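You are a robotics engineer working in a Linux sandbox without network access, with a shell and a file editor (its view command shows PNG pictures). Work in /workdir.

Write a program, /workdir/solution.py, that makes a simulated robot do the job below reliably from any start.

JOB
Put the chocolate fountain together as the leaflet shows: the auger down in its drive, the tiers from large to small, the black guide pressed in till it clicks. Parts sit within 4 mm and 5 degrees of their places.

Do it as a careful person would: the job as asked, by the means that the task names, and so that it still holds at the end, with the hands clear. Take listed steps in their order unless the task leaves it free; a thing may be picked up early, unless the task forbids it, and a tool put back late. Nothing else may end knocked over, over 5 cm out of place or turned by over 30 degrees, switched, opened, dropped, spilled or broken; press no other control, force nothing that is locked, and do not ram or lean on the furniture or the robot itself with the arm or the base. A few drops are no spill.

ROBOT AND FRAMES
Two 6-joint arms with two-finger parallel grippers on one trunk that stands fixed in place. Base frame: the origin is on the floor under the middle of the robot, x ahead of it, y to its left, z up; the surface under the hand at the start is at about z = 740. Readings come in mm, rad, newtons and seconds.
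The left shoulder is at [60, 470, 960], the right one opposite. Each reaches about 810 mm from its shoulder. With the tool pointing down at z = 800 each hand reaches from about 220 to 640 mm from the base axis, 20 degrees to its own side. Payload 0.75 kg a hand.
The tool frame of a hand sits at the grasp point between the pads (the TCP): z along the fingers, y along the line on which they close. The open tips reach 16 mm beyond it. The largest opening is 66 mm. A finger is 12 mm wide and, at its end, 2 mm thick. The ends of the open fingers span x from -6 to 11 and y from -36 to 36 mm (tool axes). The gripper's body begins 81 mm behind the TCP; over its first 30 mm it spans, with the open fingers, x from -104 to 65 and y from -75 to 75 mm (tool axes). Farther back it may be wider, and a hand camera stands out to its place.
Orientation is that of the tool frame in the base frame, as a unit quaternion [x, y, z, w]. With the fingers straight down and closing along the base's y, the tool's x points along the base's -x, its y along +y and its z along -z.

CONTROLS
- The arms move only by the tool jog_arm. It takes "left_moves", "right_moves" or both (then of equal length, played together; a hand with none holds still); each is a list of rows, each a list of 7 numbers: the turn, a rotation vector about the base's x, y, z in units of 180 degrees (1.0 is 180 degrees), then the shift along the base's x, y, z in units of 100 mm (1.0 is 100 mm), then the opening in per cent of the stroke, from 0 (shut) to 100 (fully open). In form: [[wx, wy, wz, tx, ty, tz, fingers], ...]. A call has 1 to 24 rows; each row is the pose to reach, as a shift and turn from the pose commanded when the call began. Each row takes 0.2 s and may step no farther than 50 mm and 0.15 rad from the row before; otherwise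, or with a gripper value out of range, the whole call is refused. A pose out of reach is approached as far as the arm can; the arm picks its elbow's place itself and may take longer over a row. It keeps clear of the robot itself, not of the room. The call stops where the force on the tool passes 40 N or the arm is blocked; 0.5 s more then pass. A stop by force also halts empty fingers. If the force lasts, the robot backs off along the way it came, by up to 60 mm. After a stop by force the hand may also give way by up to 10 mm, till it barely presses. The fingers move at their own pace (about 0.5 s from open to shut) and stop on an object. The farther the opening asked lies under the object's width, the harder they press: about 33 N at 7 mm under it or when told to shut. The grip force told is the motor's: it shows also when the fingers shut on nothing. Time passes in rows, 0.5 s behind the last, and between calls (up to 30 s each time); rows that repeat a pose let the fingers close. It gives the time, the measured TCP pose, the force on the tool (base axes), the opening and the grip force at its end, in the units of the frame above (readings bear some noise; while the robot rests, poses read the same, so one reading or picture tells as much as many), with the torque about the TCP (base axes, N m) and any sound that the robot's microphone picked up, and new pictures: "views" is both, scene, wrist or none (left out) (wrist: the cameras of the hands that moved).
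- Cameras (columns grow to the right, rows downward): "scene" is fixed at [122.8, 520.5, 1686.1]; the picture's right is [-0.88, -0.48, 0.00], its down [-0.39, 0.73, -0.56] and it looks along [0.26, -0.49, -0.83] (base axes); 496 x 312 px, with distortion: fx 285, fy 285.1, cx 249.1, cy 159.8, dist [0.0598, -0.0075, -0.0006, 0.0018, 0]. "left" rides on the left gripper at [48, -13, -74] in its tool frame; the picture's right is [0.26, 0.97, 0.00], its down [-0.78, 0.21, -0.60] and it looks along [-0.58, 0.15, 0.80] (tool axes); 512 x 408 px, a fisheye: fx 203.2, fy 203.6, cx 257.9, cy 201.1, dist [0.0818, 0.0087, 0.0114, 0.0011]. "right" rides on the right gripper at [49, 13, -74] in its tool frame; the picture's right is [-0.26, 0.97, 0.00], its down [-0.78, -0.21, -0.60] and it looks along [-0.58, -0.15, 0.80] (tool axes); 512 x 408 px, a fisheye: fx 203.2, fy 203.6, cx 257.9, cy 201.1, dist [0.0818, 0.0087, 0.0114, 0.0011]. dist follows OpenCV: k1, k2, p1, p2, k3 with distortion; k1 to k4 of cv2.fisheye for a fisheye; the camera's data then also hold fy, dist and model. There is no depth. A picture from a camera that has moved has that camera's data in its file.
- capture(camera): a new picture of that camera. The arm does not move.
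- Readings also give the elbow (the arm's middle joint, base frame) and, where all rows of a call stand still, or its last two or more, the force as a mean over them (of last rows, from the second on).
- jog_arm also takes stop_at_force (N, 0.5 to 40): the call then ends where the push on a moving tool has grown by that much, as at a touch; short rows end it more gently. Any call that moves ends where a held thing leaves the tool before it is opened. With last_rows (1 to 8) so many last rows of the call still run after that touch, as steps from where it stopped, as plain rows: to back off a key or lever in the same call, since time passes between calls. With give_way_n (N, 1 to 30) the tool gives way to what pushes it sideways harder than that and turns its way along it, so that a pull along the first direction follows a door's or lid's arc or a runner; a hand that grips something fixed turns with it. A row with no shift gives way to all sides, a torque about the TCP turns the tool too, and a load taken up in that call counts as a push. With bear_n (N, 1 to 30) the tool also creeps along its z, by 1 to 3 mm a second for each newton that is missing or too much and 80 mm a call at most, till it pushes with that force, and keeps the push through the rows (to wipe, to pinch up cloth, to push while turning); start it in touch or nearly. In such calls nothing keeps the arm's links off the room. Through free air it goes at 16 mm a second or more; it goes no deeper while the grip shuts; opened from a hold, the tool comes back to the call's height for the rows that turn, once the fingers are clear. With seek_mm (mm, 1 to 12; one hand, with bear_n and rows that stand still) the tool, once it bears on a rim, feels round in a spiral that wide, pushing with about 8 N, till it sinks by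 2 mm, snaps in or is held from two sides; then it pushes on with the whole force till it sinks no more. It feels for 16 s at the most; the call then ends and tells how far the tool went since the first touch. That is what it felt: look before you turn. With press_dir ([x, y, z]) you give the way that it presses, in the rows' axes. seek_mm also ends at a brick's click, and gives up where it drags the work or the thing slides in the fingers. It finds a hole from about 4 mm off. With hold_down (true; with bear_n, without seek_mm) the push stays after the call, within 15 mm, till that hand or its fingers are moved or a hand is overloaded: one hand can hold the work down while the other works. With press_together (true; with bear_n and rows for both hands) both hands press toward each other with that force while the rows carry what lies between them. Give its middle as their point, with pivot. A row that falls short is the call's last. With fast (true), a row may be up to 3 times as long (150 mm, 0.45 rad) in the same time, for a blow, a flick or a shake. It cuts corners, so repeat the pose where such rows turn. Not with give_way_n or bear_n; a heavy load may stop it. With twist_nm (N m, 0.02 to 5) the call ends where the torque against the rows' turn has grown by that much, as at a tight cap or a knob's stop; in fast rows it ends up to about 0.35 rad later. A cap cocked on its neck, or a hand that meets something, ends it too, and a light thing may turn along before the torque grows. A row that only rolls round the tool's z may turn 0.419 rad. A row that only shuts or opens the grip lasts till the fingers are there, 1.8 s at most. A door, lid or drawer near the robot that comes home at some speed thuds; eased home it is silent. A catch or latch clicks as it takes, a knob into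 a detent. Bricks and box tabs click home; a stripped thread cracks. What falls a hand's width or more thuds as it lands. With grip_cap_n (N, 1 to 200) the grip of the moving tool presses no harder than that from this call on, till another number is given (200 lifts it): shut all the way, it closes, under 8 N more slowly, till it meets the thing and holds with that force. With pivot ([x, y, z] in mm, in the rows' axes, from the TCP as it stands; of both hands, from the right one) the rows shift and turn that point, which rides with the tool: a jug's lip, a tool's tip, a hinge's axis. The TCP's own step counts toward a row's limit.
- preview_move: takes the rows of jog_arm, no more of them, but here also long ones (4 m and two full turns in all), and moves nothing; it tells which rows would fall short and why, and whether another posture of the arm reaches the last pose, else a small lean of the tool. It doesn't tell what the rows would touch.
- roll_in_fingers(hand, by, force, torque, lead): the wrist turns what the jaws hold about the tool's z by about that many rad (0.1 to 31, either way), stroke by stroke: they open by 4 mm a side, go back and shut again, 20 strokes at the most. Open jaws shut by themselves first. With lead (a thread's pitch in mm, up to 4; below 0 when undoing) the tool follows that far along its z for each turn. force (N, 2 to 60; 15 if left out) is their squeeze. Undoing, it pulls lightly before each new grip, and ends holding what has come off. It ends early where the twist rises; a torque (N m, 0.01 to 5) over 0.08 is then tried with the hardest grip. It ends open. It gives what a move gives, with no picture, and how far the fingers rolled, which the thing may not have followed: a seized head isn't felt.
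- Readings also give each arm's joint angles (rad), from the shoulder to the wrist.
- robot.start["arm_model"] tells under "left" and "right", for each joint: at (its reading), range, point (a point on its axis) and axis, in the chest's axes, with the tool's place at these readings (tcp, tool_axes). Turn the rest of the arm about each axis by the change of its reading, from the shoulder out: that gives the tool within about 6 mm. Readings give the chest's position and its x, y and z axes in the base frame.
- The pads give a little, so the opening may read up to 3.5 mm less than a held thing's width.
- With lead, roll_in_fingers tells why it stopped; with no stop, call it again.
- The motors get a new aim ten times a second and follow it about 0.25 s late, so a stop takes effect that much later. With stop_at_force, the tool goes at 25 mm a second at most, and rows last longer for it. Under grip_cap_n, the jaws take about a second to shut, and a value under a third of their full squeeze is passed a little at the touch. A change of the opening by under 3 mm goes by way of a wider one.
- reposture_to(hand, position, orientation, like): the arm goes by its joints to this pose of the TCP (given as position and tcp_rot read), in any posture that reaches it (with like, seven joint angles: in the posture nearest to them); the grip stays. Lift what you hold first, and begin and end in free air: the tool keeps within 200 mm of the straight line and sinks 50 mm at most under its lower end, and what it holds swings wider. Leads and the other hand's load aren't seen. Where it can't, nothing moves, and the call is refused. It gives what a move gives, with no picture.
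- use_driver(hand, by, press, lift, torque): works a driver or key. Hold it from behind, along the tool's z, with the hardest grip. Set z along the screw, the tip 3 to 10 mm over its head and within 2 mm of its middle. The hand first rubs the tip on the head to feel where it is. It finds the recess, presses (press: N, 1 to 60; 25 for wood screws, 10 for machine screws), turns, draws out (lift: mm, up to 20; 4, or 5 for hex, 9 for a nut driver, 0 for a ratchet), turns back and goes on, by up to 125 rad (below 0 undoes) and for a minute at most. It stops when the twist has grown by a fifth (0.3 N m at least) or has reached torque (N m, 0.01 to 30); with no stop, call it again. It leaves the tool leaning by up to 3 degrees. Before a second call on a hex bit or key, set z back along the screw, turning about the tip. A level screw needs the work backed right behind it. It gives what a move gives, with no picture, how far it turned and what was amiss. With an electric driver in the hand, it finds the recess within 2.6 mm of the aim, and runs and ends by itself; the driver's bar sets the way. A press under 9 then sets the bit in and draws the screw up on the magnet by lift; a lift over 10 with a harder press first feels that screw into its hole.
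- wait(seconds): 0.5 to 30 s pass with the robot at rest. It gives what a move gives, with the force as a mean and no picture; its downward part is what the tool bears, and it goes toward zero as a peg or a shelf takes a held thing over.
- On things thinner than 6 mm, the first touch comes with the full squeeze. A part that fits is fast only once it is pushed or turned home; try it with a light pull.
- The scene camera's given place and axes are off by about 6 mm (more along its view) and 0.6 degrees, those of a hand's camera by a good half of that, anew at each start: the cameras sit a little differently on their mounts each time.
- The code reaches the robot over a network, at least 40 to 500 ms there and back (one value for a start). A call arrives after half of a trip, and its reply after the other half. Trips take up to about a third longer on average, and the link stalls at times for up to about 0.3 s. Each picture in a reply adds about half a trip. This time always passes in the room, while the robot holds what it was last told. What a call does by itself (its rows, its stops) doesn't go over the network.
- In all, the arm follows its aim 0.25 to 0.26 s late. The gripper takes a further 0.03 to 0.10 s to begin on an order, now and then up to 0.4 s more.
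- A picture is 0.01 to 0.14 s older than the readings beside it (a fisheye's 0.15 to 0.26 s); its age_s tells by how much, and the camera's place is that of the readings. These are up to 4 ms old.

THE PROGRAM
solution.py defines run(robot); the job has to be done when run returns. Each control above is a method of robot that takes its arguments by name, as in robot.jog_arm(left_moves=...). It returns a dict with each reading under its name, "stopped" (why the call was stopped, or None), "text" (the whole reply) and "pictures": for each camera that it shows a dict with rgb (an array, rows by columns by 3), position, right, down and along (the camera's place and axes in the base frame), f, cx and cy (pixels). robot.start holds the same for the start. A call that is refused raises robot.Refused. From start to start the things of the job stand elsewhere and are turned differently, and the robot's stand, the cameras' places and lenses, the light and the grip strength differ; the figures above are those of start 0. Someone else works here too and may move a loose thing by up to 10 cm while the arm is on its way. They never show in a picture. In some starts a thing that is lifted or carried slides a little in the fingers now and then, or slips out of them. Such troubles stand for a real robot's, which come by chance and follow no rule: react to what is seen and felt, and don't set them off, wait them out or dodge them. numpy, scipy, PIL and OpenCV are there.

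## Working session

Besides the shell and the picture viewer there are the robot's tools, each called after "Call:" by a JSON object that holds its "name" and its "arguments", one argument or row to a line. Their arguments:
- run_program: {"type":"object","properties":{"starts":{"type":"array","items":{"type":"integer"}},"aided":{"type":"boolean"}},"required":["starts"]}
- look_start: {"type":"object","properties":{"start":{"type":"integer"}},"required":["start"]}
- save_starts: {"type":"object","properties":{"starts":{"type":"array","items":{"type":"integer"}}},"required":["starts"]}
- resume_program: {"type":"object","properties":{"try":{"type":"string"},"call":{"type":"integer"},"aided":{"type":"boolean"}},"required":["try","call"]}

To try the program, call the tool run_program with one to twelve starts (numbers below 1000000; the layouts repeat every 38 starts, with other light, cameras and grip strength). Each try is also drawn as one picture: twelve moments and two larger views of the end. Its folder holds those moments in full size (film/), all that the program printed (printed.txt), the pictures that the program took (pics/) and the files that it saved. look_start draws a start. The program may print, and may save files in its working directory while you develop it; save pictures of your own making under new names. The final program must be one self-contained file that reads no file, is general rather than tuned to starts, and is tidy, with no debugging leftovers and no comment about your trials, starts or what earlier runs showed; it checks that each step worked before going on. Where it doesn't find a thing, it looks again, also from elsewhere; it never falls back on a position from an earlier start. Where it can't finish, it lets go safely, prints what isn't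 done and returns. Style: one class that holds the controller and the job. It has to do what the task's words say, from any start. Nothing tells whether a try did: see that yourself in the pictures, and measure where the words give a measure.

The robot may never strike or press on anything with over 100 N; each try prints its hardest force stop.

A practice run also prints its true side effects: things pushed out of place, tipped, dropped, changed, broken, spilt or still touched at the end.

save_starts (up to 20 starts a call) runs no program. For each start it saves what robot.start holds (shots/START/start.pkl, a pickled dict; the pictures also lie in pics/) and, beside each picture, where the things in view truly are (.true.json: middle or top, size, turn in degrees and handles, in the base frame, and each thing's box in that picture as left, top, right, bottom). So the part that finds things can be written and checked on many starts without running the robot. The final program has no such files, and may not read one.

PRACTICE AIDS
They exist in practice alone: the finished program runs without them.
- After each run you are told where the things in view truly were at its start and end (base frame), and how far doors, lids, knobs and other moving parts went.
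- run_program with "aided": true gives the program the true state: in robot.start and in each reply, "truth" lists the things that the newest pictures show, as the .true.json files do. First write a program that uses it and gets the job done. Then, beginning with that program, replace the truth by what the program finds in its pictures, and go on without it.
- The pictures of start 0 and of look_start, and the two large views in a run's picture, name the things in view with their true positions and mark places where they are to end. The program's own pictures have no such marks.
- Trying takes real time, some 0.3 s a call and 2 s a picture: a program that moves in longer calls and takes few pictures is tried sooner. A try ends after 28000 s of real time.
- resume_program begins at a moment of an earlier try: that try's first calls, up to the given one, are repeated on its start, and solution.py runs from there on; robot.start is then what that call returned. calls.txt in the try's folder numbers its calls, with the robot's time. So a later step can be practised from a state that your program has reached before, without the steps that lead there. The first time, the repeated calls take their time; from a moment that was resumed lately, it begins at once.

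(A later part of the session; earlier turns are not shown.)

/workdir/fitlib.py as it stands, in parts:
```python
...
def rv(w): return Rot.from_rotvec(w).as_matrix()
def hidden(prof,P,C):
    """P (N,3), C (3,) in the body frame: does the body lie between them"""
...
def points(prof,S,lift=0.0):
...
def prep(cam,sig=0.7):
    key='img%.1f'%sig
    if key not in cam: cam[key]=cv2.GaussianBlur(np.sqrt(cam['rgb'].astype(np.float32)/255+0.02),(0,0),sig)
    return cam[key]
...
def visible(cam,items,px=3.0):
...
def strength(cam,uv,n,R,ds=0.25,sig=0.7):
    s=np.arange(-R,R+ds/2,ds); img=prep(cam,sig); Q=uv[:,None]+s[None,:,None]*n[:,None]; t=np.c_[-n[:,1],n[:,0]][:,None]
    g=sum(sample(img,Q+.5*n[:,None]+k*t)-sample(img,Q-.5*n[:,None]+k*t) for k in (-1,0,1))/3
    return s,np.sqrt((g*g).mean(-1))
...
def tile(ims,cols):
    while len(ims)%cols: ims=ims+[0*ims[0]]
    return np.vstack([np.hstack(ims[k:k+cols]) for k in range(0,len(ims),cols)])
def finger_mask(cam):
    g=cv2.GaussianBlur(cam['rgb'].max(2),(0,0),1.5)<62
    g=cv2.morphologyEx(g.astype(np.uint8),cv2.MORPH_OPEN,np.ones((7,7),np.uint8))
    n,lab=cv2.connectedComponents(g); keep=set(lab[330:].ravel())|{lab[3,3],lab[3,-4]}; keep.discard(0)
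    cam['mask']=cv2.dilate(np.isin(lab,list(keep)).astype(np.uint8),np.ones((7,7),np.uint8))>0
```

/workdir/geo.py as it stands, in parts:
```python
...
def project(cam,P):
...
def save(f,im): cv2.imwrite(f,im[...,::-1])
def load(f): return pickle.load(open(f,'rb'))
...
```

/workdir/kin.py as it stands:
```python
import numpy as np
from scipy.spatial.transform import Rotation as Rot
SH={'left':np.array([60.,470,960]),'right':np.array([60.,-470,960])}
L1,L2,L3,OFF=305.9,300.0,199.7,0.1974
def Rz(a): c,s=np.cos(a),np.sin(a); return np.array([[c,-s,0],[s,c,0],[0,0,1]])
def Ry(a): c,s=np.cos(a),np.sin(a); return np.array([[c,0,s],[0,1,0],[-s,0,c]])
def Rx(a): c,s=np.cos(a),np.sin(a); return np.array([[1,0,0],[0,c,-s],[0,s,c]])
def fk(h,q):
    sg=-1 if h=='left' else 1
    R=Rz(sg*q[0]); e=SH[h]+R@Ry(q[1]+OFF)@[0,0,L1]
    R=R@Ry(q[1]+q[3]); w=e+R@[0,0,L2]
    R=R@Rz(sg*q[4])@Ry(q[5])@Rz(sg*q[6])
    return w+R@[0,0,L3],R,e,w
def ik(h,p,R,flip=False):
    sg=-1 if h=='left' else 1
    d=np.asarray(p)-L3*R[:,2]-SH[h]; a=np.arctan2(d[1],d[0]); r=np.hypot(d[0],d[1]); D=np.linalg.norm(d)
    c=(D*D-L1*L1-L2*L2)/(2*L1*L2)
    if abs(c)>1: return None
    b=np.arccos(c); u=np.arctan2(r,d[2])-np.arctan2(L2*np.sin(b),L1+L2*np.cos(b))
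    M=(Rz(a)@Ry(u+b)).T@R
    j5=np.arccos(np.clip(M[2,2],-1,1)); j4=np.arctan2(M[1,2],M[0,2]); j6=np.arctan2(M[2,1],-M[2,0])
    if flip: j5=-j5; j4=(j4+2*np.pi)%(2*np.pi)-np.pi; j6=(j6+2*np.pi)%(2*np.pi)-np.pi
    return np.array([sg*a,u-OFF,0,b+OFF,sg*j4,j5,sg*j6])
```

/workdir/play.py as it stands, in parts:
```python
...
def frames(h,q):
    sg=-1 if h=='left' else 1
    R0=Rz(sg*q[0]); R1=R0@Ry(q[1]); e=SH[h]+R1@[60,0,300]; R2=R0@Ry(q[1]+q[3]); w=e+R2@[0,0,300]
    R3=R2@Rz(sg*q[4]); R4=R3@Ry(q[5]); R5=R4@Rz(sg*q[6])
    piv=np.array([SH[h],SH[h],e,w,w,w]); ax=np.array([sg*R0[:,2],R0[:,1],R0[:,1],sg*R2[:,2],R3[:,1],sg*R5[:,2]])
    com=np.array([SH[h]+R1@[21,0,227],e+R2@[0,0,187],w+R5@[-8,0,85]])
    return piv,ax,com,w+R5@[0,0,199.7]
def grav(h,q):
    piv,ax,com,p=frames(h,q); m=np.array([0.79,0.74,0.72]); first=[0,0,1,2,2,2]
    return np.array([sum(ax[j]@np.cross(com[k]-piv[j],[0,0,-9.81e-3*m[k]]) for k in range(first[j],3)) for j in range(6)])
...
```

```bash
cd /workdir
cat > g2.py <<'E'
from fitlib import *; from geo import *; import fitlib,glob,sys
def tier(Ro,H,ri,hc):
    ro=ri+2.6
    return np.array([[ri,hc-3],[Ro-1,0],[Ro,0.5],[ro+(Ro-ro)*.8,hc*.5],[ro+(Ro-ro)*.5,hc*.79],[ro,hc],[ro,H],[ri,H],[ri,hc-3]]),[-1,-1,1,0,0,-1,1,1,-1]
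SHP={'large tier':tier(71,41,22.7,28),'middle tier':tier(57,37,19.6,25),'small tier':tier(43,34,16.5,22),
'fountain basin':(np.array([[11,0],[60,0],[97,37],[96.5,38],[60,1.6],[13.5,1.6],[13.5,21.6],[11,21.6],[11,0]]),[-1,0,0,1,1,-1,0,1,-1]),
'fountain crown':(np.array([[14,0],[16,0],[16,7],[27,17],[27,28],[25,28],[25,18],[11.6,13.7],[11.6,10]]),[-1,0,0,0,1,1,-1,1,-1]),
'fountain base':(np.array([[0,3],[79,3],[69.4,72],[62,75],[60,75],[10.3,75],[10.3,96],[9.3,97],[0,97]]),[-1,0,0,0,1,0,0,0,-1])}
def board_pts(t,C):
    a=np.radians(t['yaw']); R=np.array([[np.cos(a),-np.sin(a),0],[np.sin(a),np.cos(a),0],[0,0,1]]); c=np.array(t['centre'][:2]+[754.]); Cl=R.T@(C-c); P=[];T=[]
    for ax,L,W in [(0,420,180),(1,180,420)]:
        for s in (-1,1):
            u=np.arange(-L+25,L-24,8.); p=np.zeros((len(u),3)); p[:,ax]=u; p[:,1-ax]=s*W; p[:,2]=-14 if s*Cl[1-ax]>W else -1; P.append(p); T.append(np.tile(np.eye(3)[ax],(len(u),1)))
    return np.vstack(P)@R.T+c,np.vstack(T)@R.T
def campose(d,truth,show=False):
    c0=d['pic']; finger_mask(c0); prep(c0); prep(c0,2.0)
    items=[(*SHP[t['name']],np.eye(3),np.array(t['centre'][:2]+[754.])) for t in truth if t['name'] in SHP]
    def cam(x):
        c=dict(c0); R=rv(x[3:]); c['position']=c0['position']+x[:3]
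        for k in ['right','down','along']: c[k]=R@c0[k]
        return c
    def feats(c,px):
        SS=visible(c,items,px); P=[];T=[]
        for it,S in zip(items,SS):
            if len(S): p,t=points(it[0],S); P.append(p+it[3]); T.append(t)
        p,t=board_pts([t for t in truth if 'board' in t['name']][0],c['position']); uv=np.round(project(c,p)).astype(int)
        ok=(uv[:,0]>2)&(uv[:,0]<509)&(uv[:,1]>2)&(uv[:,1]<405); ok[ok]=~c['mask'][uv[ok,1],uv[ok,0]]
        for it in items: ok&=~hidden(it[0],p-it[3],c['position']-it[3])
        return np.vstack(P+[p[ok]]),np.vstack(T+[t[ok]])
    x=np.zeros(6); sig=np.array([15,15,15,.06,.06,.06]); rng=np.random.default_rng(0)
    for sp in [0,5,4,3,2,1.5,1,1,.7]:
        c=cam(x); P,T=feats(c,6 if sp==0 else 3); uv=project(c,P); dd=project(c,P+.05*T)-uv; dd/=np.linalg.norm(dd,axis=1,keepdims=True); n=np.c_[dd[:,1],-dd[:,0]]
        J=np.array([((project(cam(x+np.eye(6)[k]*sig*1e-3),P)-uv)*n).sum(1)/1e-3 for k in range(6)]).T
        if sp==0:
            s,E=strength(c,uv,n,40,1.0,2.0); E=E/(E+.02); m=np.zeros(6); Cv=np.eye(6)*.7
            for it in range(8):
                D=rng.multivariate_normal(m,Cv,1500); sc=E[np.arange(len(E)),np.clip(np.round(D@J.T+40).astype(int),0,80)].mean(1); b=D[np.argsort(-sc)[:40]]; m=b.mean(0); Cv=np.cov(b.T)*1.3
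            x=m*sig; continue
        s,E=strength(c,uv,n,3*sp+1); pk=(E[:,1:-1]>E[:,:-2])&(E[:,1:-1]>=E[:,2:]); off=s[1:-1]; W0=pk*E[:,1:-1]**2/(E[:,1:-1]**2+0.03**2); e=np.zeros(6)
        for it in range(8):
            w=W0*np.exp(-.5*((off-(J@e)[:,None])/sp)**2); tot=w.sum(1); wt=tot/(tot+.25)/sp**2; tgt=(w*off).sum(1)/(tot+1e-9)
            H=J.T@(J*wt[:,None])+np.eye(6); e=np.linalg.solve(H,J.T@(wt*tgt)-x/sig)
        x=x+e*sig
    return x,np.sqrt(np.diag(np.linalg.inv(H)))*sig,np.minimum(tot,1).mean(),len(P)
if __name__=='__main__':
    np.set_printoptions(linewidth=200,suppress=True,precision=1); out=[]
    for st in [4,12,20]:
        T={}
        for c in ['scene','left','right']:
            for t in json.load(open(f'shots/{st}/pics/000_{c}.true.json'))['things']: T[t['name']]=t
        for f in sorted(glob.glob(f'runs/009_start{st}/snap*.pkl')):
            d=load(f); x,sd,q,n=campose(d,list(T.values())); h=d['cam']
            out.append(dict(st=st,h=h,q=np.array(d[h+'_joint angles']),x=x,sd=sd,qual=q,cam=d['pic']['position'],s=d['tag']))
            if st==4: print(st,h,out[-1]['q'],x[:3],np.degrees(x[3:]),sd[:3].max().round(1),round(q,2),n)
    pickle.dump(out,open('campose.pkl','wb'))
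E
time python3 g2.py
```

```text
4 left [ 0.6  0.2  0.   1.6 -0.3  0.8  0.4] [-23.9   4.1 -13.2] [-0.9 -4.5  0.1] 2.4 0.6 208
4 left [ 0.6  0.1  0.   1.6 -0.3  0.7  0.4] [-24.2   6.2 -15. ] [-1.1 -4.6 -0.2] 3.3 0.61 180
4 left [ 0.6  0.1  0.   1.4 -0.   1.5  0.1] [-0.1 -0.6  0.7] [ 2.3 -1.3  2. ] 0.7 0.46 764
4 left [0.3 0.1 0.  1.6 0.1 1.2 0. ] [-3.2 -0.9 -0.7] [ 2.  -0.4  1.6] 0.5 0.49 690
4 left [ 0.5  0.2  0.   1.5  0.3  1.4 -1. ] [-14.1   0.5  -1.6] [ 3.  -1.6  1.6] 0.5 0.39 582
4 left [ 0.5  0.2  0.   1.5  0.3  1.4 -0.9] [-16.1  -0.6  -0.8] [ 2.6 -2.2  1.9] 0.6 0.42 581
4 left [ 0.6  0.1  0.   1.5 -0.2  1.1  0.6] [-12.    1.2  -2.3] [ 0.7 -1.7  0.2] 1.0 0.53 419
4 left [ 0.4  0.5  0.   1.1  0.1  1.4 -0.5] [-16.7  -2.1   0.7] [ 2.1 -2.5  1.8] 0.5 0.42 602
4 left [ 0.4 -0.4  0.   2.   0.4  0.9 -0.8] [-17.2  -0.5  -9.1] [ 1.2 -1.3  1.7] 0.7 0.45 583
4 left [ 0.4 -0.4  0.   2.   0.4  0.9 -0.8] [-14.6  -0.   -7.5] [ 1.7 -1.   1.4] 0.7 0.43 620
4 left [ 0.3  0.1  0.   1.4 -0.3  1.1  0.4] [  0.8 -19.7  -7.8] [ 3.7 -0.8  2.7] 5.5 0.83 89
4 left [ 0.9  0.5  0.   0.9  0.3  1.3 -0.4] [-13.1   1.   -8.3] [ 1.4 -2.2  2.6] 0.6 0.49 477
4 left [ 0.2  0.1  0.   1.5  0.5  0.8 -0.9] [-25.5  -0.7  -4.5] [ 1.  -1.7  1.3] 1.1 0.47 266
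4 left [ 0.2  0.2  0.   1.5  0.5  0.8 -0.9] [-23.9  -1.9  -2.6] [ 1.3 -1.4  1.3] 0.9 0.49 303
4 left [ 0.7 -0.6  0.   2.4 -0.7  0.6  1. ] [-2.4  5.9 -1.7] [ 0.2 -1.2 -1.2] 0.6 0.5 490
4 right [ 0.1 -0.3  0.   1.9  0.1  1.1 -0.5] [10.6 -2.   7.3] [-2.   3.2  4.5] 1.3 0.45 320
4 right [ 0.1 -0.3  0.   1.8  0.1  1.1 -0.5] [10.8 -2.   9.8] [-2.3  3.   4.5] 1.3 0.44 316
4 right [0.8 0.3 0.  1.1 0.  1.4 0.2] [12.4 -1.9 -0.1] [-2.4  2.1  5.7] 0.8 0.39 557
4 right [ 0.7  0.5  0.   0.8 -0.2  1.4  0.4] [-8.8 -4.2 -7.9] [-3.8 -0.6  4.5] 0.8 0.51 375
4 right [ 0.3  0.1  0.   1.4 -0.3  1.5  0.8] [-6.5 -1.9 -3.7] [-1.4  2.4  4. ] 14.4 0.65 30
4 right [ 0.3  0.1  0.   1.4 -0.3  1.5  0.8] [-5.2 -1.4 -2.8] [-1.   1.8  4.3] 14.5 0.6 28
4 right [ 0.4  0.3  0.   1.3 -0.3  1.2  0.7] [-3.5 -5.1 -0.9] [-2.6  1.5  4.2] 14.6 0.66 34
4 right [ 0.3  0.2  0.   1.3 -0.   1.5  0.1] [12.9 -1.8 -2.3] [-1.2  2.8  6.6] 1.5 0.41 336
4 right [ 0.7  0.5  0.   1.   0.4  1.1 -0.7] [-3.7 -0.5 -6.1] [-1.4 -1.4  5.3] 0.5 0.43 580
4 right [ 0.7  0.5  0.   1.   0.4  1.1 -0.7] [-2.2 -1.3 -4.8] [-1.3 -2.1  4.9] 0.5 0.45 577
4 right [ 0.2  0.2  0.   1.3 -0.2  1.6 -0.1] [10.9  0.6  3.6] [-1.   3.3  5.3] 2.9 0.41 193
4 right [0.7 0.3 0.  1.3 0.1 1.5 0.2] [10.1 -2.1 -1.2] [-0.6  2.6  5.8] 0.6 0.35 577
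4 right [ 0.3 -0.3  0.   1.7  0.2  1.6 -0.2] [11.  -2.6 -0.1] [0.1 1.9 6.2] 1.1 0.42 447
4 right [ 0.3 -0.2  0.   1.7  0.2  1.5 -0.2] [ 7.1 -4.2 -4.9] [0.3 1.5 6. ] 1.1 0.42 419
4 right [-0.  -0.5  0.   2.3  0.6  0.7 -0.8] [12.4  0.5  0.1] [-1.5  0.4  4.9] 0.6 0.47 493Traceback (most recent call last):
  File "/workdir/g2.py", line 52, in <module>
    d=load(f); x,sd,q,n=campose(d,list(T.values())); h=d['cam']
                        ~~~~~~~^^^^^^^^^^^^^^^^^^^^
  File "/workdir/g2.py", line 35, in campose
    s,E=strength(c,uv,n,40,1.0,2.0); E=E/(E+.02); m=np.zeros(6); Cv=np.eye(6)*.7
        ~~~~~~~~^^^^^^^^^^^^^^^^^^^
  File "/workdir/fitlib.py", line 73, in strength
    g=sum(sample(img,Q+.5*n[:,None]+k*t)-sample(img,Q-.5*n[:,None]+k*t) for k in (-1,0,1))/3
      ~~~^^^^^^^^^^^^^^^^^^^^^^^^^^^^^^^^^^^^^^^^^^^^^^^^^^^^^^^^^^^^^^^^^^^^^^^^^^^^^^^^^
  File "/workdir/fitlib.py", line 73, in <genexpr>
    g=sum(sample(img,Q+.5*n[:,None]+k*t)-sample(img,Q-.5*n[:,None]+k*t) for k in (-1,0,1))/3
          ~~~~~~^^^^^^^^^^^^^^^^^^^^^^^^
  File "/workdir/fitlib.py", line 50, in sample
    uv=uv.astype(np.float32); return cv2.remap(img,uv[...,0],uv[...,1],cv2.INTER_CUBIC,borderMode=cv2.BORDER_REPLICATE)
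                                     ~~~~~~~~~^^^^^^^^^^^^^^^^^^^^^^^^^^^^^^^^^^^^^^^^^^^^^^^^^^^^^^^^^^^^^^^^^^^^^^^^^
cv2.error: OpenCV(4.12.0) /io/opencv/modules/imgproc/src/imgwarp.cpp:1703: error: (-215:Assertion failed) !_map1.empty() in function 'remap'


real	0m23.456s
user	0m33.413s
sys	0m0.355s
```

```bash
cd /workdir; sed -i 's/d=load(f); x,sd,q,n=campose(d,list(T.values())); h=d\[.cam.\]/d=load(f); h=d["cam"]\n            try: x,sd,q,n=campose(d,list(T.values()))\n            except Exception: continue/; s/if st==4: print/if 0: print/' g2.py; python3 g2.py; cat > g3.py <<'E'
import pickle,numpy as np
from play import *
O=pickle.load(open('campose.pkl','rb')); I=[0,1,3,4,5,6]
for st in [4,12,20]:
  for h in ['left','right']:
    o=[x for x in O if x['st']==st and x['h']==h and x['sd'][:3].max()<2.6 and x['qual']>0.33]
    Y=[];W=[];A={}
    for x in o:
        piv,ax,com,p=frames(h,x['q']); J=np.array([np.r_[np.cross(ax[j],x['cam']-piv[j]),ax[j]] for j in range(6)]).T; G=grav(h,x['q']); R=fk(h,x['q'])[1]
        q=x['q'][I]
        B={'off':J*.03,'mount':np.block([[R*2,0*R],[0*R,R*.005]]),'flex':(J*G/np.array([1,5,4,.3,.3,1]))[:,1:5]*.02,'dir':J*x['s'][I]*.01,'gsign':(J*np.tanh(G/.02))[:,3:]*.02,
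           'gain':J*(q-[.5,0,1.5,0,1.2,0])*.03,'base':np.array([np.r_[e*3,0,0,0] for e in np.eye(3)]+[np.r_[np.cross(e,x['cam']-SH[h]),e]*.01 for e in np.eye(3)]).T,'sin':np.c_[J*np.sin(q),J*np.cos(q)]*.02}
        w=1/np.hypot(x['sd']*1.5,[.7,.7,.7,.002,.002,.002])
        for k in B: A.setdefault(k,[]).append(B[k]*w[:,None])
        Y.append(x['x']*w); W.append(w)
    Y=np.concatenate(Y); W=np.concatenate(W); print(st,h,len(o))
    for ks in [['off','mount'],['off','mount','flex'],['off','mount','dir'],['off','mount','gsign'],['off','mount','gain'],['off','mount','flex','gsign','dir','gain','base']]:
        M=np.hstack([np.vstack(A[k]) for k in ks]); c=np.linalg.solve(M.T@M+np.eye(M.shape[1]),M.T@Y); r=((Y-M@c)/W).reshape(-1,6)
        print('  ',ks[2:],'pos %.1f ang %.2f'%(np.sqrt((r[:,:3]**2).mean()),np.degrees(np.sqrt((r[:,3:]**2).mean()))),np.degrees(c[:6]*.03).round(1) if len(ks)<4 else '',c[12:].round(1))
E
python3 g3.py
```

```text
4 left 13
   [] pos 5.2 ang 0.72 [ 1.  -2.1  3.4 -3.  -2.1  2.4] []
   ['flex'] pos 5.0 ang 0.72 [ 0.9 -2.6  1.3 -2.9 -1.7  2.3] [ 0.3  2.2  0.2 -0.4]
   ['dir'] pos 4.9 ang 0.76 [ 0.9 -2.2  3.6 -2.9 -2.1  2.3] [ 0.1 -0.2  0.2 -0.1 -0.1 -0.2]
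   ['gsign'] pos 5.2 ang 0.72 [ 1.  -2.1  3.4 -3.  -1.4  2.3] [-0.  -0.6  0.3]
   ['gain'] pos 4.6 ang 0.75 [ 1.  -2.2  4.4 -3.  -3.   2.4] [-0.3 -0.4 -0.7  0.6 -0.2  0.3]
   ['flex', 'gsign', 'dir', 'gain', 'base'] pos 4.2 ang 0.57  [-0.3  3.   1.3 -1.  -0.1 -0.3  0.5  0.  -0.3  0.2 -0.  -0.  -0.2 -0.8 -0.8 -0.5  1.7  0.1  0.  -2.3  2.9 -4.1  0.9 -2.  -0.2]
4 right 11
   [] pos 4.8 ang 0.68 [-0.3  1.7 -1.7  1.3  2.7 -5.8] []
   ['flex'] pos 4.6 ang 0.59 [-0.3  3.2 -1.4  1.   2.5 -5.8] [-0.7 -0.8 -0.7 -0.1]
   ['dir'] pos 4.8 ang 0.64 [-0.3  1.8 -1.7  1.2  2.7 -5.8] [-0.1  0.  -0.2 -0.3 -0.1 -0.1]
   ['gsign'] pos 4.8 ang 0.64 [-0.2  1.7 -1.6  0.9  1.7 -5.6] [-0.3  0.5 -0.5]
   ['gain'] pos 4.4 ang 0.60 [-0.2  2.5 -2.2  0.8  2.3 -5.8] [-0.1 -1.1 -0.6  0.7 -0.1 -0.2]
   ['flex', 'gsign', 'dir', 'gain', 'base'] pos 4.2 ang 0.52  [ 0.3 -0.7 -0.3 -0.6 -0.1  0.8 -0.3 -0.1 -0.  -0.2 -0.1 -0.2 -0.2 -0.3 -1.1 -0.5  0.1 -0.2 -0.5 -1.1 -0.9 -2.2  1.3 -0.9 -0. ]
12 left 14
   [] pos 5.5 ang 0.79 [ 1.  -0.6  1.4 -1.1 -2.  -2.4] []
   ['flex'] pos 5.6 ang 0.75 [ 1.1 -0.1  2.  -1.1 -1.8 -2.3] [-0.2 -0.7 -0.2 -0.5]
   ['dir'] pos 5.1 ang 0.70 [ 0.9 -0.8  1.5 -1.  -2.2 -2.5] [-0.2 -0.8 -0.5 -0.5 -0.5 -0.5]
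   ['gsign'] pos 5.5 ang 0.79 [ 1.  -0.6  1.5 -1.1 -1.5 -2.4] [-0.1 -0.6 -0.3]
   ['gain'] pos 5.4 ang 0.79 [ 1.1 -0.2  0.9 -1.1 -1.9 -2.3] [ 0.  -0.3 -0.2  0.2 -0.3 -0.2]
   ['flex', 'gsign', 'dir', 'gain', 'base'] pos 3.7 ang 0.51  [-1.6 -0.2  1.3 -1.1 -0.2  0.1 -1.5 -0.4 -0.9 -0.5 -0.7 -0.6 -0.3  0.   0.1 -0.3  2.1 -0.3 -0.4 -5.   3.2 -2.4  1.9 -1.1 -0.1]
12 right 12
   [] pos 4.9 ang 0.77 [ 0.7  0.6 -0.7 -0.3  0.7  2.1] []
   ['flex'] pos 4.7 ang 0.75 [ 0.8  1.5 -2.2 -0.4  0.   2.3] [-0.5  1.1 -0.1  0.6]
   ['dir'] pos 4.5 ang 0.60 [ 0.8  0.7 -0.5 -0.1  0.6  2.2] [-0.4 -0.6 -0.6 -0.4 -0.3 -0.6]
   ['gsign'] pos 4.9 ang 0.77 [ 0.7  0.6 -0.6 -0.3  0.5  2.2] [-0.   0.2 -0.2]
   ['gain'] pos 4.3 ang 0.68 [ 1.4  1.5 -1.8 -0.5  0.2  2.5] [-1.  -1.  -0.6 -0.2 -1.4 -0.5]
   ['flex', 'gsign', 'dir', 'gain', 'base'] pos 3.8 ang 0.46  [-0.3 -0.7 -0.9 -1.7 -0.   0.5  0.1 -0.3 -0.5 -0.6 -0.4 -0.4 -0.5 -0.9 -0.8 -0.6 -0.8 -1.7 -0.5 -2.6 -1.8 -0.5 -0.5  0.7  0.2]
20 left 11
   [] pos 4.6 ang 0.61 [-0.4 -0.1 -0.6  2.8  0.4 -2.7] []
   ['flex'] pos 4.5 ang 0.62 [-0.4 -0.1  1.2  2.9  0.4 -2.7] [-0.  -1.6  0.2  0.2]
   ['dir'] pos 3.7 ang 0.53 [-0.4 -0.1 -0.8  2.6  0.4 -2.6] [-0.2 -0.7 -0.7 -0.4 -0.5 -0.4]
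   ['gsign'] pos 4.6 ang 0.60 [-0.5 -0.2 -0.4  2.9 -0.6 -2.8] [0.2 1.2 0. ]
   ['gain'] pos 4.5 ang 0.58 [-0.3 -0.5 -0.1  2.8  0.3 -2.6] [-0.3 -0.4 -0.7 -0.1 -0.8  0.1]
   ['flex', 'gsign', 'dir', 'gain', 'base'] pos 3.8 ang 0.35  [-0.   0.6 -0.9 -1.7  0.4  1.3 -0.  -0.2 -0.8 -0.8 -0.4 -0.4 -0.3 -0.4 -1.1 -0.8  0.3 -1.9  0.1 -1.7  1.2  0.3 -0.5 -2.8  0.1]
20 right 12
   [] pos 7.6 ang 0.96 [ 0.  -0.2  0.3 -0.3 -2.5 -0. ] []
   ['flex'] pos 7.7 ang 0.87 [ 0.1  1.3  1.7 -0.4 -2.6  0. ] [-1.  -1.6 -0.3 -0.1]
   ['dir'] pos 7.4 ang 0.83 [ 0.1 -0.3  0.4 -0.4 -2.6  0. ] [-0.2 -0.7 -0.3 -0.8 -0.7 -0.5]
   ['gsign'] pos 7.6 ang 0.96 [ 0.  -0.3  0.6 -0.3 -2.   0. ] [ 0.1 -0.5 -0.5]
   ['gain'] pos 7.0 ang 0.96 [ 0.1  0.3  0.5 -0.5 -3.2  0.1] [-0.1 -1.9 -1.3  0.7 -0.7  0.1]
   ['flex', 'gsign', 'dir', 'gain', 'base'] pos 5.3 ang 0.58  [-2.3 -0.8  0.8 -1.8  0.2 -0.2  0.  -0.2 -0.6 -0.3 -0.7 -0.6 -0.4 -0.5 -1.8 -1.9  1.6 -1.6 -0.4 -8.   0.5 -2.6 -1.2 -0.6 -0.2]
```

```bash
cd /workdir; cat > g4.py <<'E'
import pickle,numpy as np
from play import *
np.set_printoptions(precision=1)
O=pickle.load(open('campose.pkl','rb')); I=[0,1,3,4,5,6]
for st,h in [(4,'left'),(20,'right'),(12,'left')]:
    o=[x for x in O if x['st']==st and x['h']==h and x['sd'][:3].max()<2.6 and x['qual']>0.33]
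    print(st,h)
    for x in o:
        piv,ax,com,p=frames(h,x['q']); J=np.array([np.r_[np.cross(ax[j],x['cam']-piv[j]),ax[j]] for j in range(6)]).T
        e=x['x'][:3]+np.cross(x['x'][3:],p-x['cam'])
        print(x['q'][I],'tcp',e,'dq',np.degrees(np.linalg.solve(J,x['x'])),x['s'][I],round(x['qual'],2))
E
python3 g4.py
```

```text
4 left
[ 0.6  0.2  1.6 -0.3  0.8  0.4] tcp [-22.    3.9  -6.3] dq [ 1.9 -5.5 10.7 -6.7 -8.4  7.4] [ 1 -1  1 -1 -1 -1] 0.6
[ 0.6  0.1  1.4 -0.   1.5  0.1] tcp [1.8 4.1 1.4] dq [ 0.7  0.1 -0.3 -2.8  0.6  2.5] [-1  1 -1  1 -1 -1] 0.46
[0.3 0.1 1.6 0.1 1.2 0. ] tcp [-2.3  3.  -0.8] dq [ 0.9 -0.6  0.6 -2.8 -0.2  2.9] [-1  1 -1 -1  1 -1] 0.49
[ 0.5  0.2  1.5  0.3  1.4 -1. ] tcp [-10.6   3.9  -4.7] dq [ 1.8 -2.5  3.7 -3.6 -2.4  3.2] [ 1 -1 -1  1 -1  1] 0.39
[ 0.5  0.2  1.5  0.3  1.4 -0.9] tcp [-11.7   2.5  -3.2] dq [ 2.1 -3.2  4.3 -3.8 -3.2  3.4] [-1  1  1 -1  1 -1] 0.42
[ 0.6  0.1  1.5 -0.2  1.1  0.6] tcp [-10.8   2.    0.1] dq [ 1.4 -2.5  3.7 -2.6 -1.7  2.3] [-1 -1 -1 -1 -1  1] 0.53
[ 0.4  0.5  1.1  0.1  1.4 -0.5] tcp [-12.6   1.7   1.3] dq [ 1.8 -4.3  6.8 -3.6 -4.3  3.1] [ 1 -1  1  1 -1  1] 0.42
[ 0.4 -0.4  2.   0.4  0.9 -0.8] tcp [-14.9   1.8  -9. ] dq [ 2.8 -3.5  4.4 -4.3 -3.2  4.5] [ 1  1  1 -1  1 -1] 0.45
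[ 0.4 -0.4  2.   0.4  0.9 -0.8] tcp [-12.7   2.2  -8.3] dq [ 2.5 -2.8  3.5 -4.3 -2.4  4.2] [-1 -1 -1  1 -1  1] 0.43
[ 0.9  0.5  0.9  0.3  1.3 -0.4] tcp [-8.1  3.5 -8.9] dq [ 1.8 -3.5  7.1 -4.  -5.   2.7] [ 1 -1  1 -1  1 -1] 0.49
[ 0.2  0.1  1.5  0.5  0.8 -0.9] tcp [-23.8   1.1  -3.2] dq [ 1.3 -5.5  8.2 -1.2 -5.   0.4] [ 1  1 -1 -1  1 -1] 0.47
[ 0.2  0.2  1.5  0.5  0.8 -0.9] tcp [-22.2   0.1  -2.1] dq [ 1.5 -5.   7.3 -2.  -4.4  1.2] [-1 -1  1  1 -1  1] 0.49
[ 0.7 -0.6  2.4 -0.7  0.6  1. ] tcp [-2.2  4.1  0.1] dq [-0.8 -1.5  1.5 -0.1 -1.7 -1.6] [ 1  1 -1  1 -1 -1] 0.5
20 right
[ 0.2  0.4  1.   0.5  1.5 -0.9] tcp [-14.8  -9.5   4.5] dq [-0.9 -6.6  9.9  0.3 -5.5 -2.6] [-1 -1 -1 -1 -1 -1] 0.42
[ 0.1  0.4  1.   0.5  1.5 -0.9] tcp [-13.2 -11.8  12.1] dq [-1.  -7.   9.  -0.3 -5.6 -2.8] [1 1 1 1 1 1] 0.41
[ 0.7  0.   1.7 -0.3  0.9  0.7] tcp [-21.4   8.8   7.7] dq [ 3.7 -4.3  5.3 -4.2 -4.2  4.8] [-1  1 -1  1  1  1] 0.38
[ 0.5  0.5  0.8  0.2  1.9 -0.6] tcp [-15.7   4.    3. ] dq [ 1.6 -7.9 12.6 -1.1 -8.8  0.3] [ 1 -1  1 -1  1  1] 0.38
[ 0.5  0.4  0.8  0.2  1.9 -0.6] tcp [-18.6   1.6   6. ] dq [ 1.7 -7.5 11.1 -1.5 -6.7  0.9] [-1  1 -1  1 -1 -1] 0.38
[ 1.1  0.2  1.4 -0.3  1.3  0.5] tcp [-9.3  8.4  2.3] dq [ 1.4 -0.2 -0.   0.  -0.6  1.1] [ 1 -1 -1 -1 -1 -1] 0.34
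[ 0.2 -0.1  1.8  0.5  0.8 -0.6] tcp [-23.8  -0.5   0.2] dq [ 1.3 -5.9  8.  -0.2 -5.8 -0.9] [ 1 -1 -1  1 -1  1] 0.41
[ 0.2 -0.3  1.9  0.   1.3 -0.4] tcp [ 8.   4.4 16.1] dq [ 1.7  1.2 -4.2 -1.9  2.6  2.1] [ 1 -1  1  1  1 -1] 0.36
[ 0.2 -0.3  1.9  0.   1.3 -0.4] tcp [-1.2  4.4 13. ] dq [ 0.7 -0.5 -2.   0.2  2.   0.2] [-1  1 -1 -1 -1  1] 0.35
[ 0.6  0.2  1.2 -0.   1.5 -0.5] tcp [-19.    2.7   1.8] dq [ 2.7 -5.5  7.9 -2.5 -5.8  3.3] [ 1 -1  1  1 -1 -1] 0.37
[ 0.3 -0.   1.7  0.6  1.1 -1. ] tcp [-6.6 -5.5 -1.5] dq [-0.2 -3.4  5.   1.  -4.5 -1.9] [ 1 -1  1 -1  1  1] 0.35
[ 0.4  0.2  1.3  0.3  1.1 -0.3] tcp [-23.5   3.2   7.3] dq [ 2.  -6.8  9.6 -0.7 -7.5  0.7] [-1  1 -1 -1  1 -1] 0.4
12 left
[ 0.6  0.3  1.3 -0.2  1.3  0.7] tcp [ 6.6 -4.8 -5.3] dq [ 0.3  0.5  0.6 -0.9 -2.7 -4.3] [-1 -1  1  1  1  1] 0.57
[ 0.6  0.2  1.3 -0.2  1.4  0.7] tcp [ 5.  -0.6 -2. ] dq [-0.4  0.1  0.4  0.2 -1.7 -4.3] [ 1  1 -1 -1 -1 -1] 0.56
[ 0.3  0.5  0.8  0.1  1.5 -0.3] tcp [-12.9  -8.4   0.9] dq [ 1.7 -6.8 11.8 -1.4 -8.7 -2.8] [-1  1 -1 -1 -1  1] 0.53
[ 0.5  0.2  1.5  0.3  0.9 -0.6] tcp [-7.1 -8.3 -6.6] dq [ 2.1 -1.5  3.9 -2.  -5.2 -1. ] [-1 -1 -1  1  1 -1] 0.53
[ 0.9  0.1  1.7 -0.7  1.1  1.1] tcp [ 3.  -4.1 -8. ] dq [ 0.   0.5  1.3 -1.1 -2.7 -2.6] [ 1 -1 -1 -1  1 -1] 0.55
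[ 0.9  0.   1.7 -0.7  1.1  1.1] tcp [-5.6 -8.8  3.2] dq [ 2.6 -0.6  1.8 -4.6 -1.1  0.8] [-1  1  1  1 -1  1] 0.57
[ 0.6  0.8  0.6  0.4  1.4 -0.9] tcp [ -5.9 -12.9  -1.1] dq [ 1.7 -1.2  2.6 -1.2 -3.3 -2.8] [-1 -1  1 -1 -1  1] 0.51
[ 0.7  0.5  1.1  0.6  1.3 -1.1] tcp [-10.8  -8.6 -12.8] dq [ 2.  -1.6  4.8 -0.9 -5.  -2.9] [ 1 -1 -1 -1 -1  1] 0.52
[ 0.2 -0.3  1.7  0.   1.7  0. ] tcp [12.9 -4.5 -5.1] dq [ 0.9  1.9 -0.8 -0.7 -1.8 -1.9] [ 1 -1  1 -1  1 -1] 0.55
[ 0.2 -0.3  1.7  0.   1.7 -0. ] tcp [10.2 -5.  -4.4] dq [ 1.4  1.6 -0.6 -1.1 -1.6 -1.9] [-1  1 -1  1 -1  1] 0.55
[ 0.6  0.5  1.   0.1  1.7 -0.2] tcp [ -0.7  -6.9 -17.9] dq [ 1.6 -0.6  4.2 -2.2 -5.  -2.6] [ 1 -1 -1  1  1  1] 0.49
[ 0.7  0.8  0.6 -0.1  1.6  0.1] tcp [-5.7 -5.8 -8.5] dq [ 1.5 -5.7 12.7 -2.1 -9.2 -0.9] [ 1 -1  1 -1 -1 -1] 0.49
[ 0.7  0.7  0.6 -0.1  1.6  0.1] tcp [-9.2 -6.7 -1.3] dq [  2.1  -8.6  17.   -3.  -12.1  -1. ] [-1  1 -1  1  1  1] 0.51
[ 0.4  0.   1.8 -0.2  0.8  0.4] tcp [-0.5 -5.1 -4.8] dq [ 1.2 -0.3  1.9 -2.6 -3.1 -1.1] [ 1 -1 -1 -1 -1  1] 0.57
```

```bash
cd /workdir; cat > g5.py <<'E'
from g2 import *
ims=[]
for st,k in [(4,0),(4,12),(20,17),(20,21)]:
    T={}
    for c in ['scene','left','right']:
        for t in json.load(open(f'shots/{st}/pics/000_{c}.true.json'))['things']: T[t['name']]=t
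    d=load(f'runs/009_start{st}/snap{k:03d}.pkl'); x,sd,q,n=campose(d,list(T.values())); print(x.round(2))
    c=dict(d['pic']); R=rv(x[3:]); c['position']=c['position']+x[:3]
    for k in ['right','down','along']: c[k]=R@c[k]
    items=[(*SHP[t['name']],np.eye(3),np.array(t['centre'][:2]+[754.])) for t in T.values() if t['name'] in SHP]
    uv=np.vstack([pix(c,items,visible(c,items)),project(c,board_pts(T['walnut serving board'],c['position'])[0])])
    im=cv2.resize(c['rgb'][:250],None,fx=1.8,fy=1.8,interpolation=cv2.INTER_CUBIC)
    for p in (uv+.5)*1.8-.5: cv2.circle(im,(int(p[0]*16),int(p[1]*16)),16,(0,255,0),-1,cv2.LINE_AA,4)
    ims.append(im)
save('v/a.png',tile(ims,2))
E
python3 g5.py
```

```text
[-2.389e+01  4.130e+00 -1.317e+01 -2.000e-02 -8.000e-02  0.000e+00]
[-2.553e+01 -7.400e-01 -4.460e+00  2.000e-02 -3.000e-02  2.000e-02]
[-2.405e+01  5.800e+00  1.880e+00  2.000e-02 -7.000e-02  3.000e-02]
[-9.16  6.84  1.49  0.02 -0.    0.01]
```

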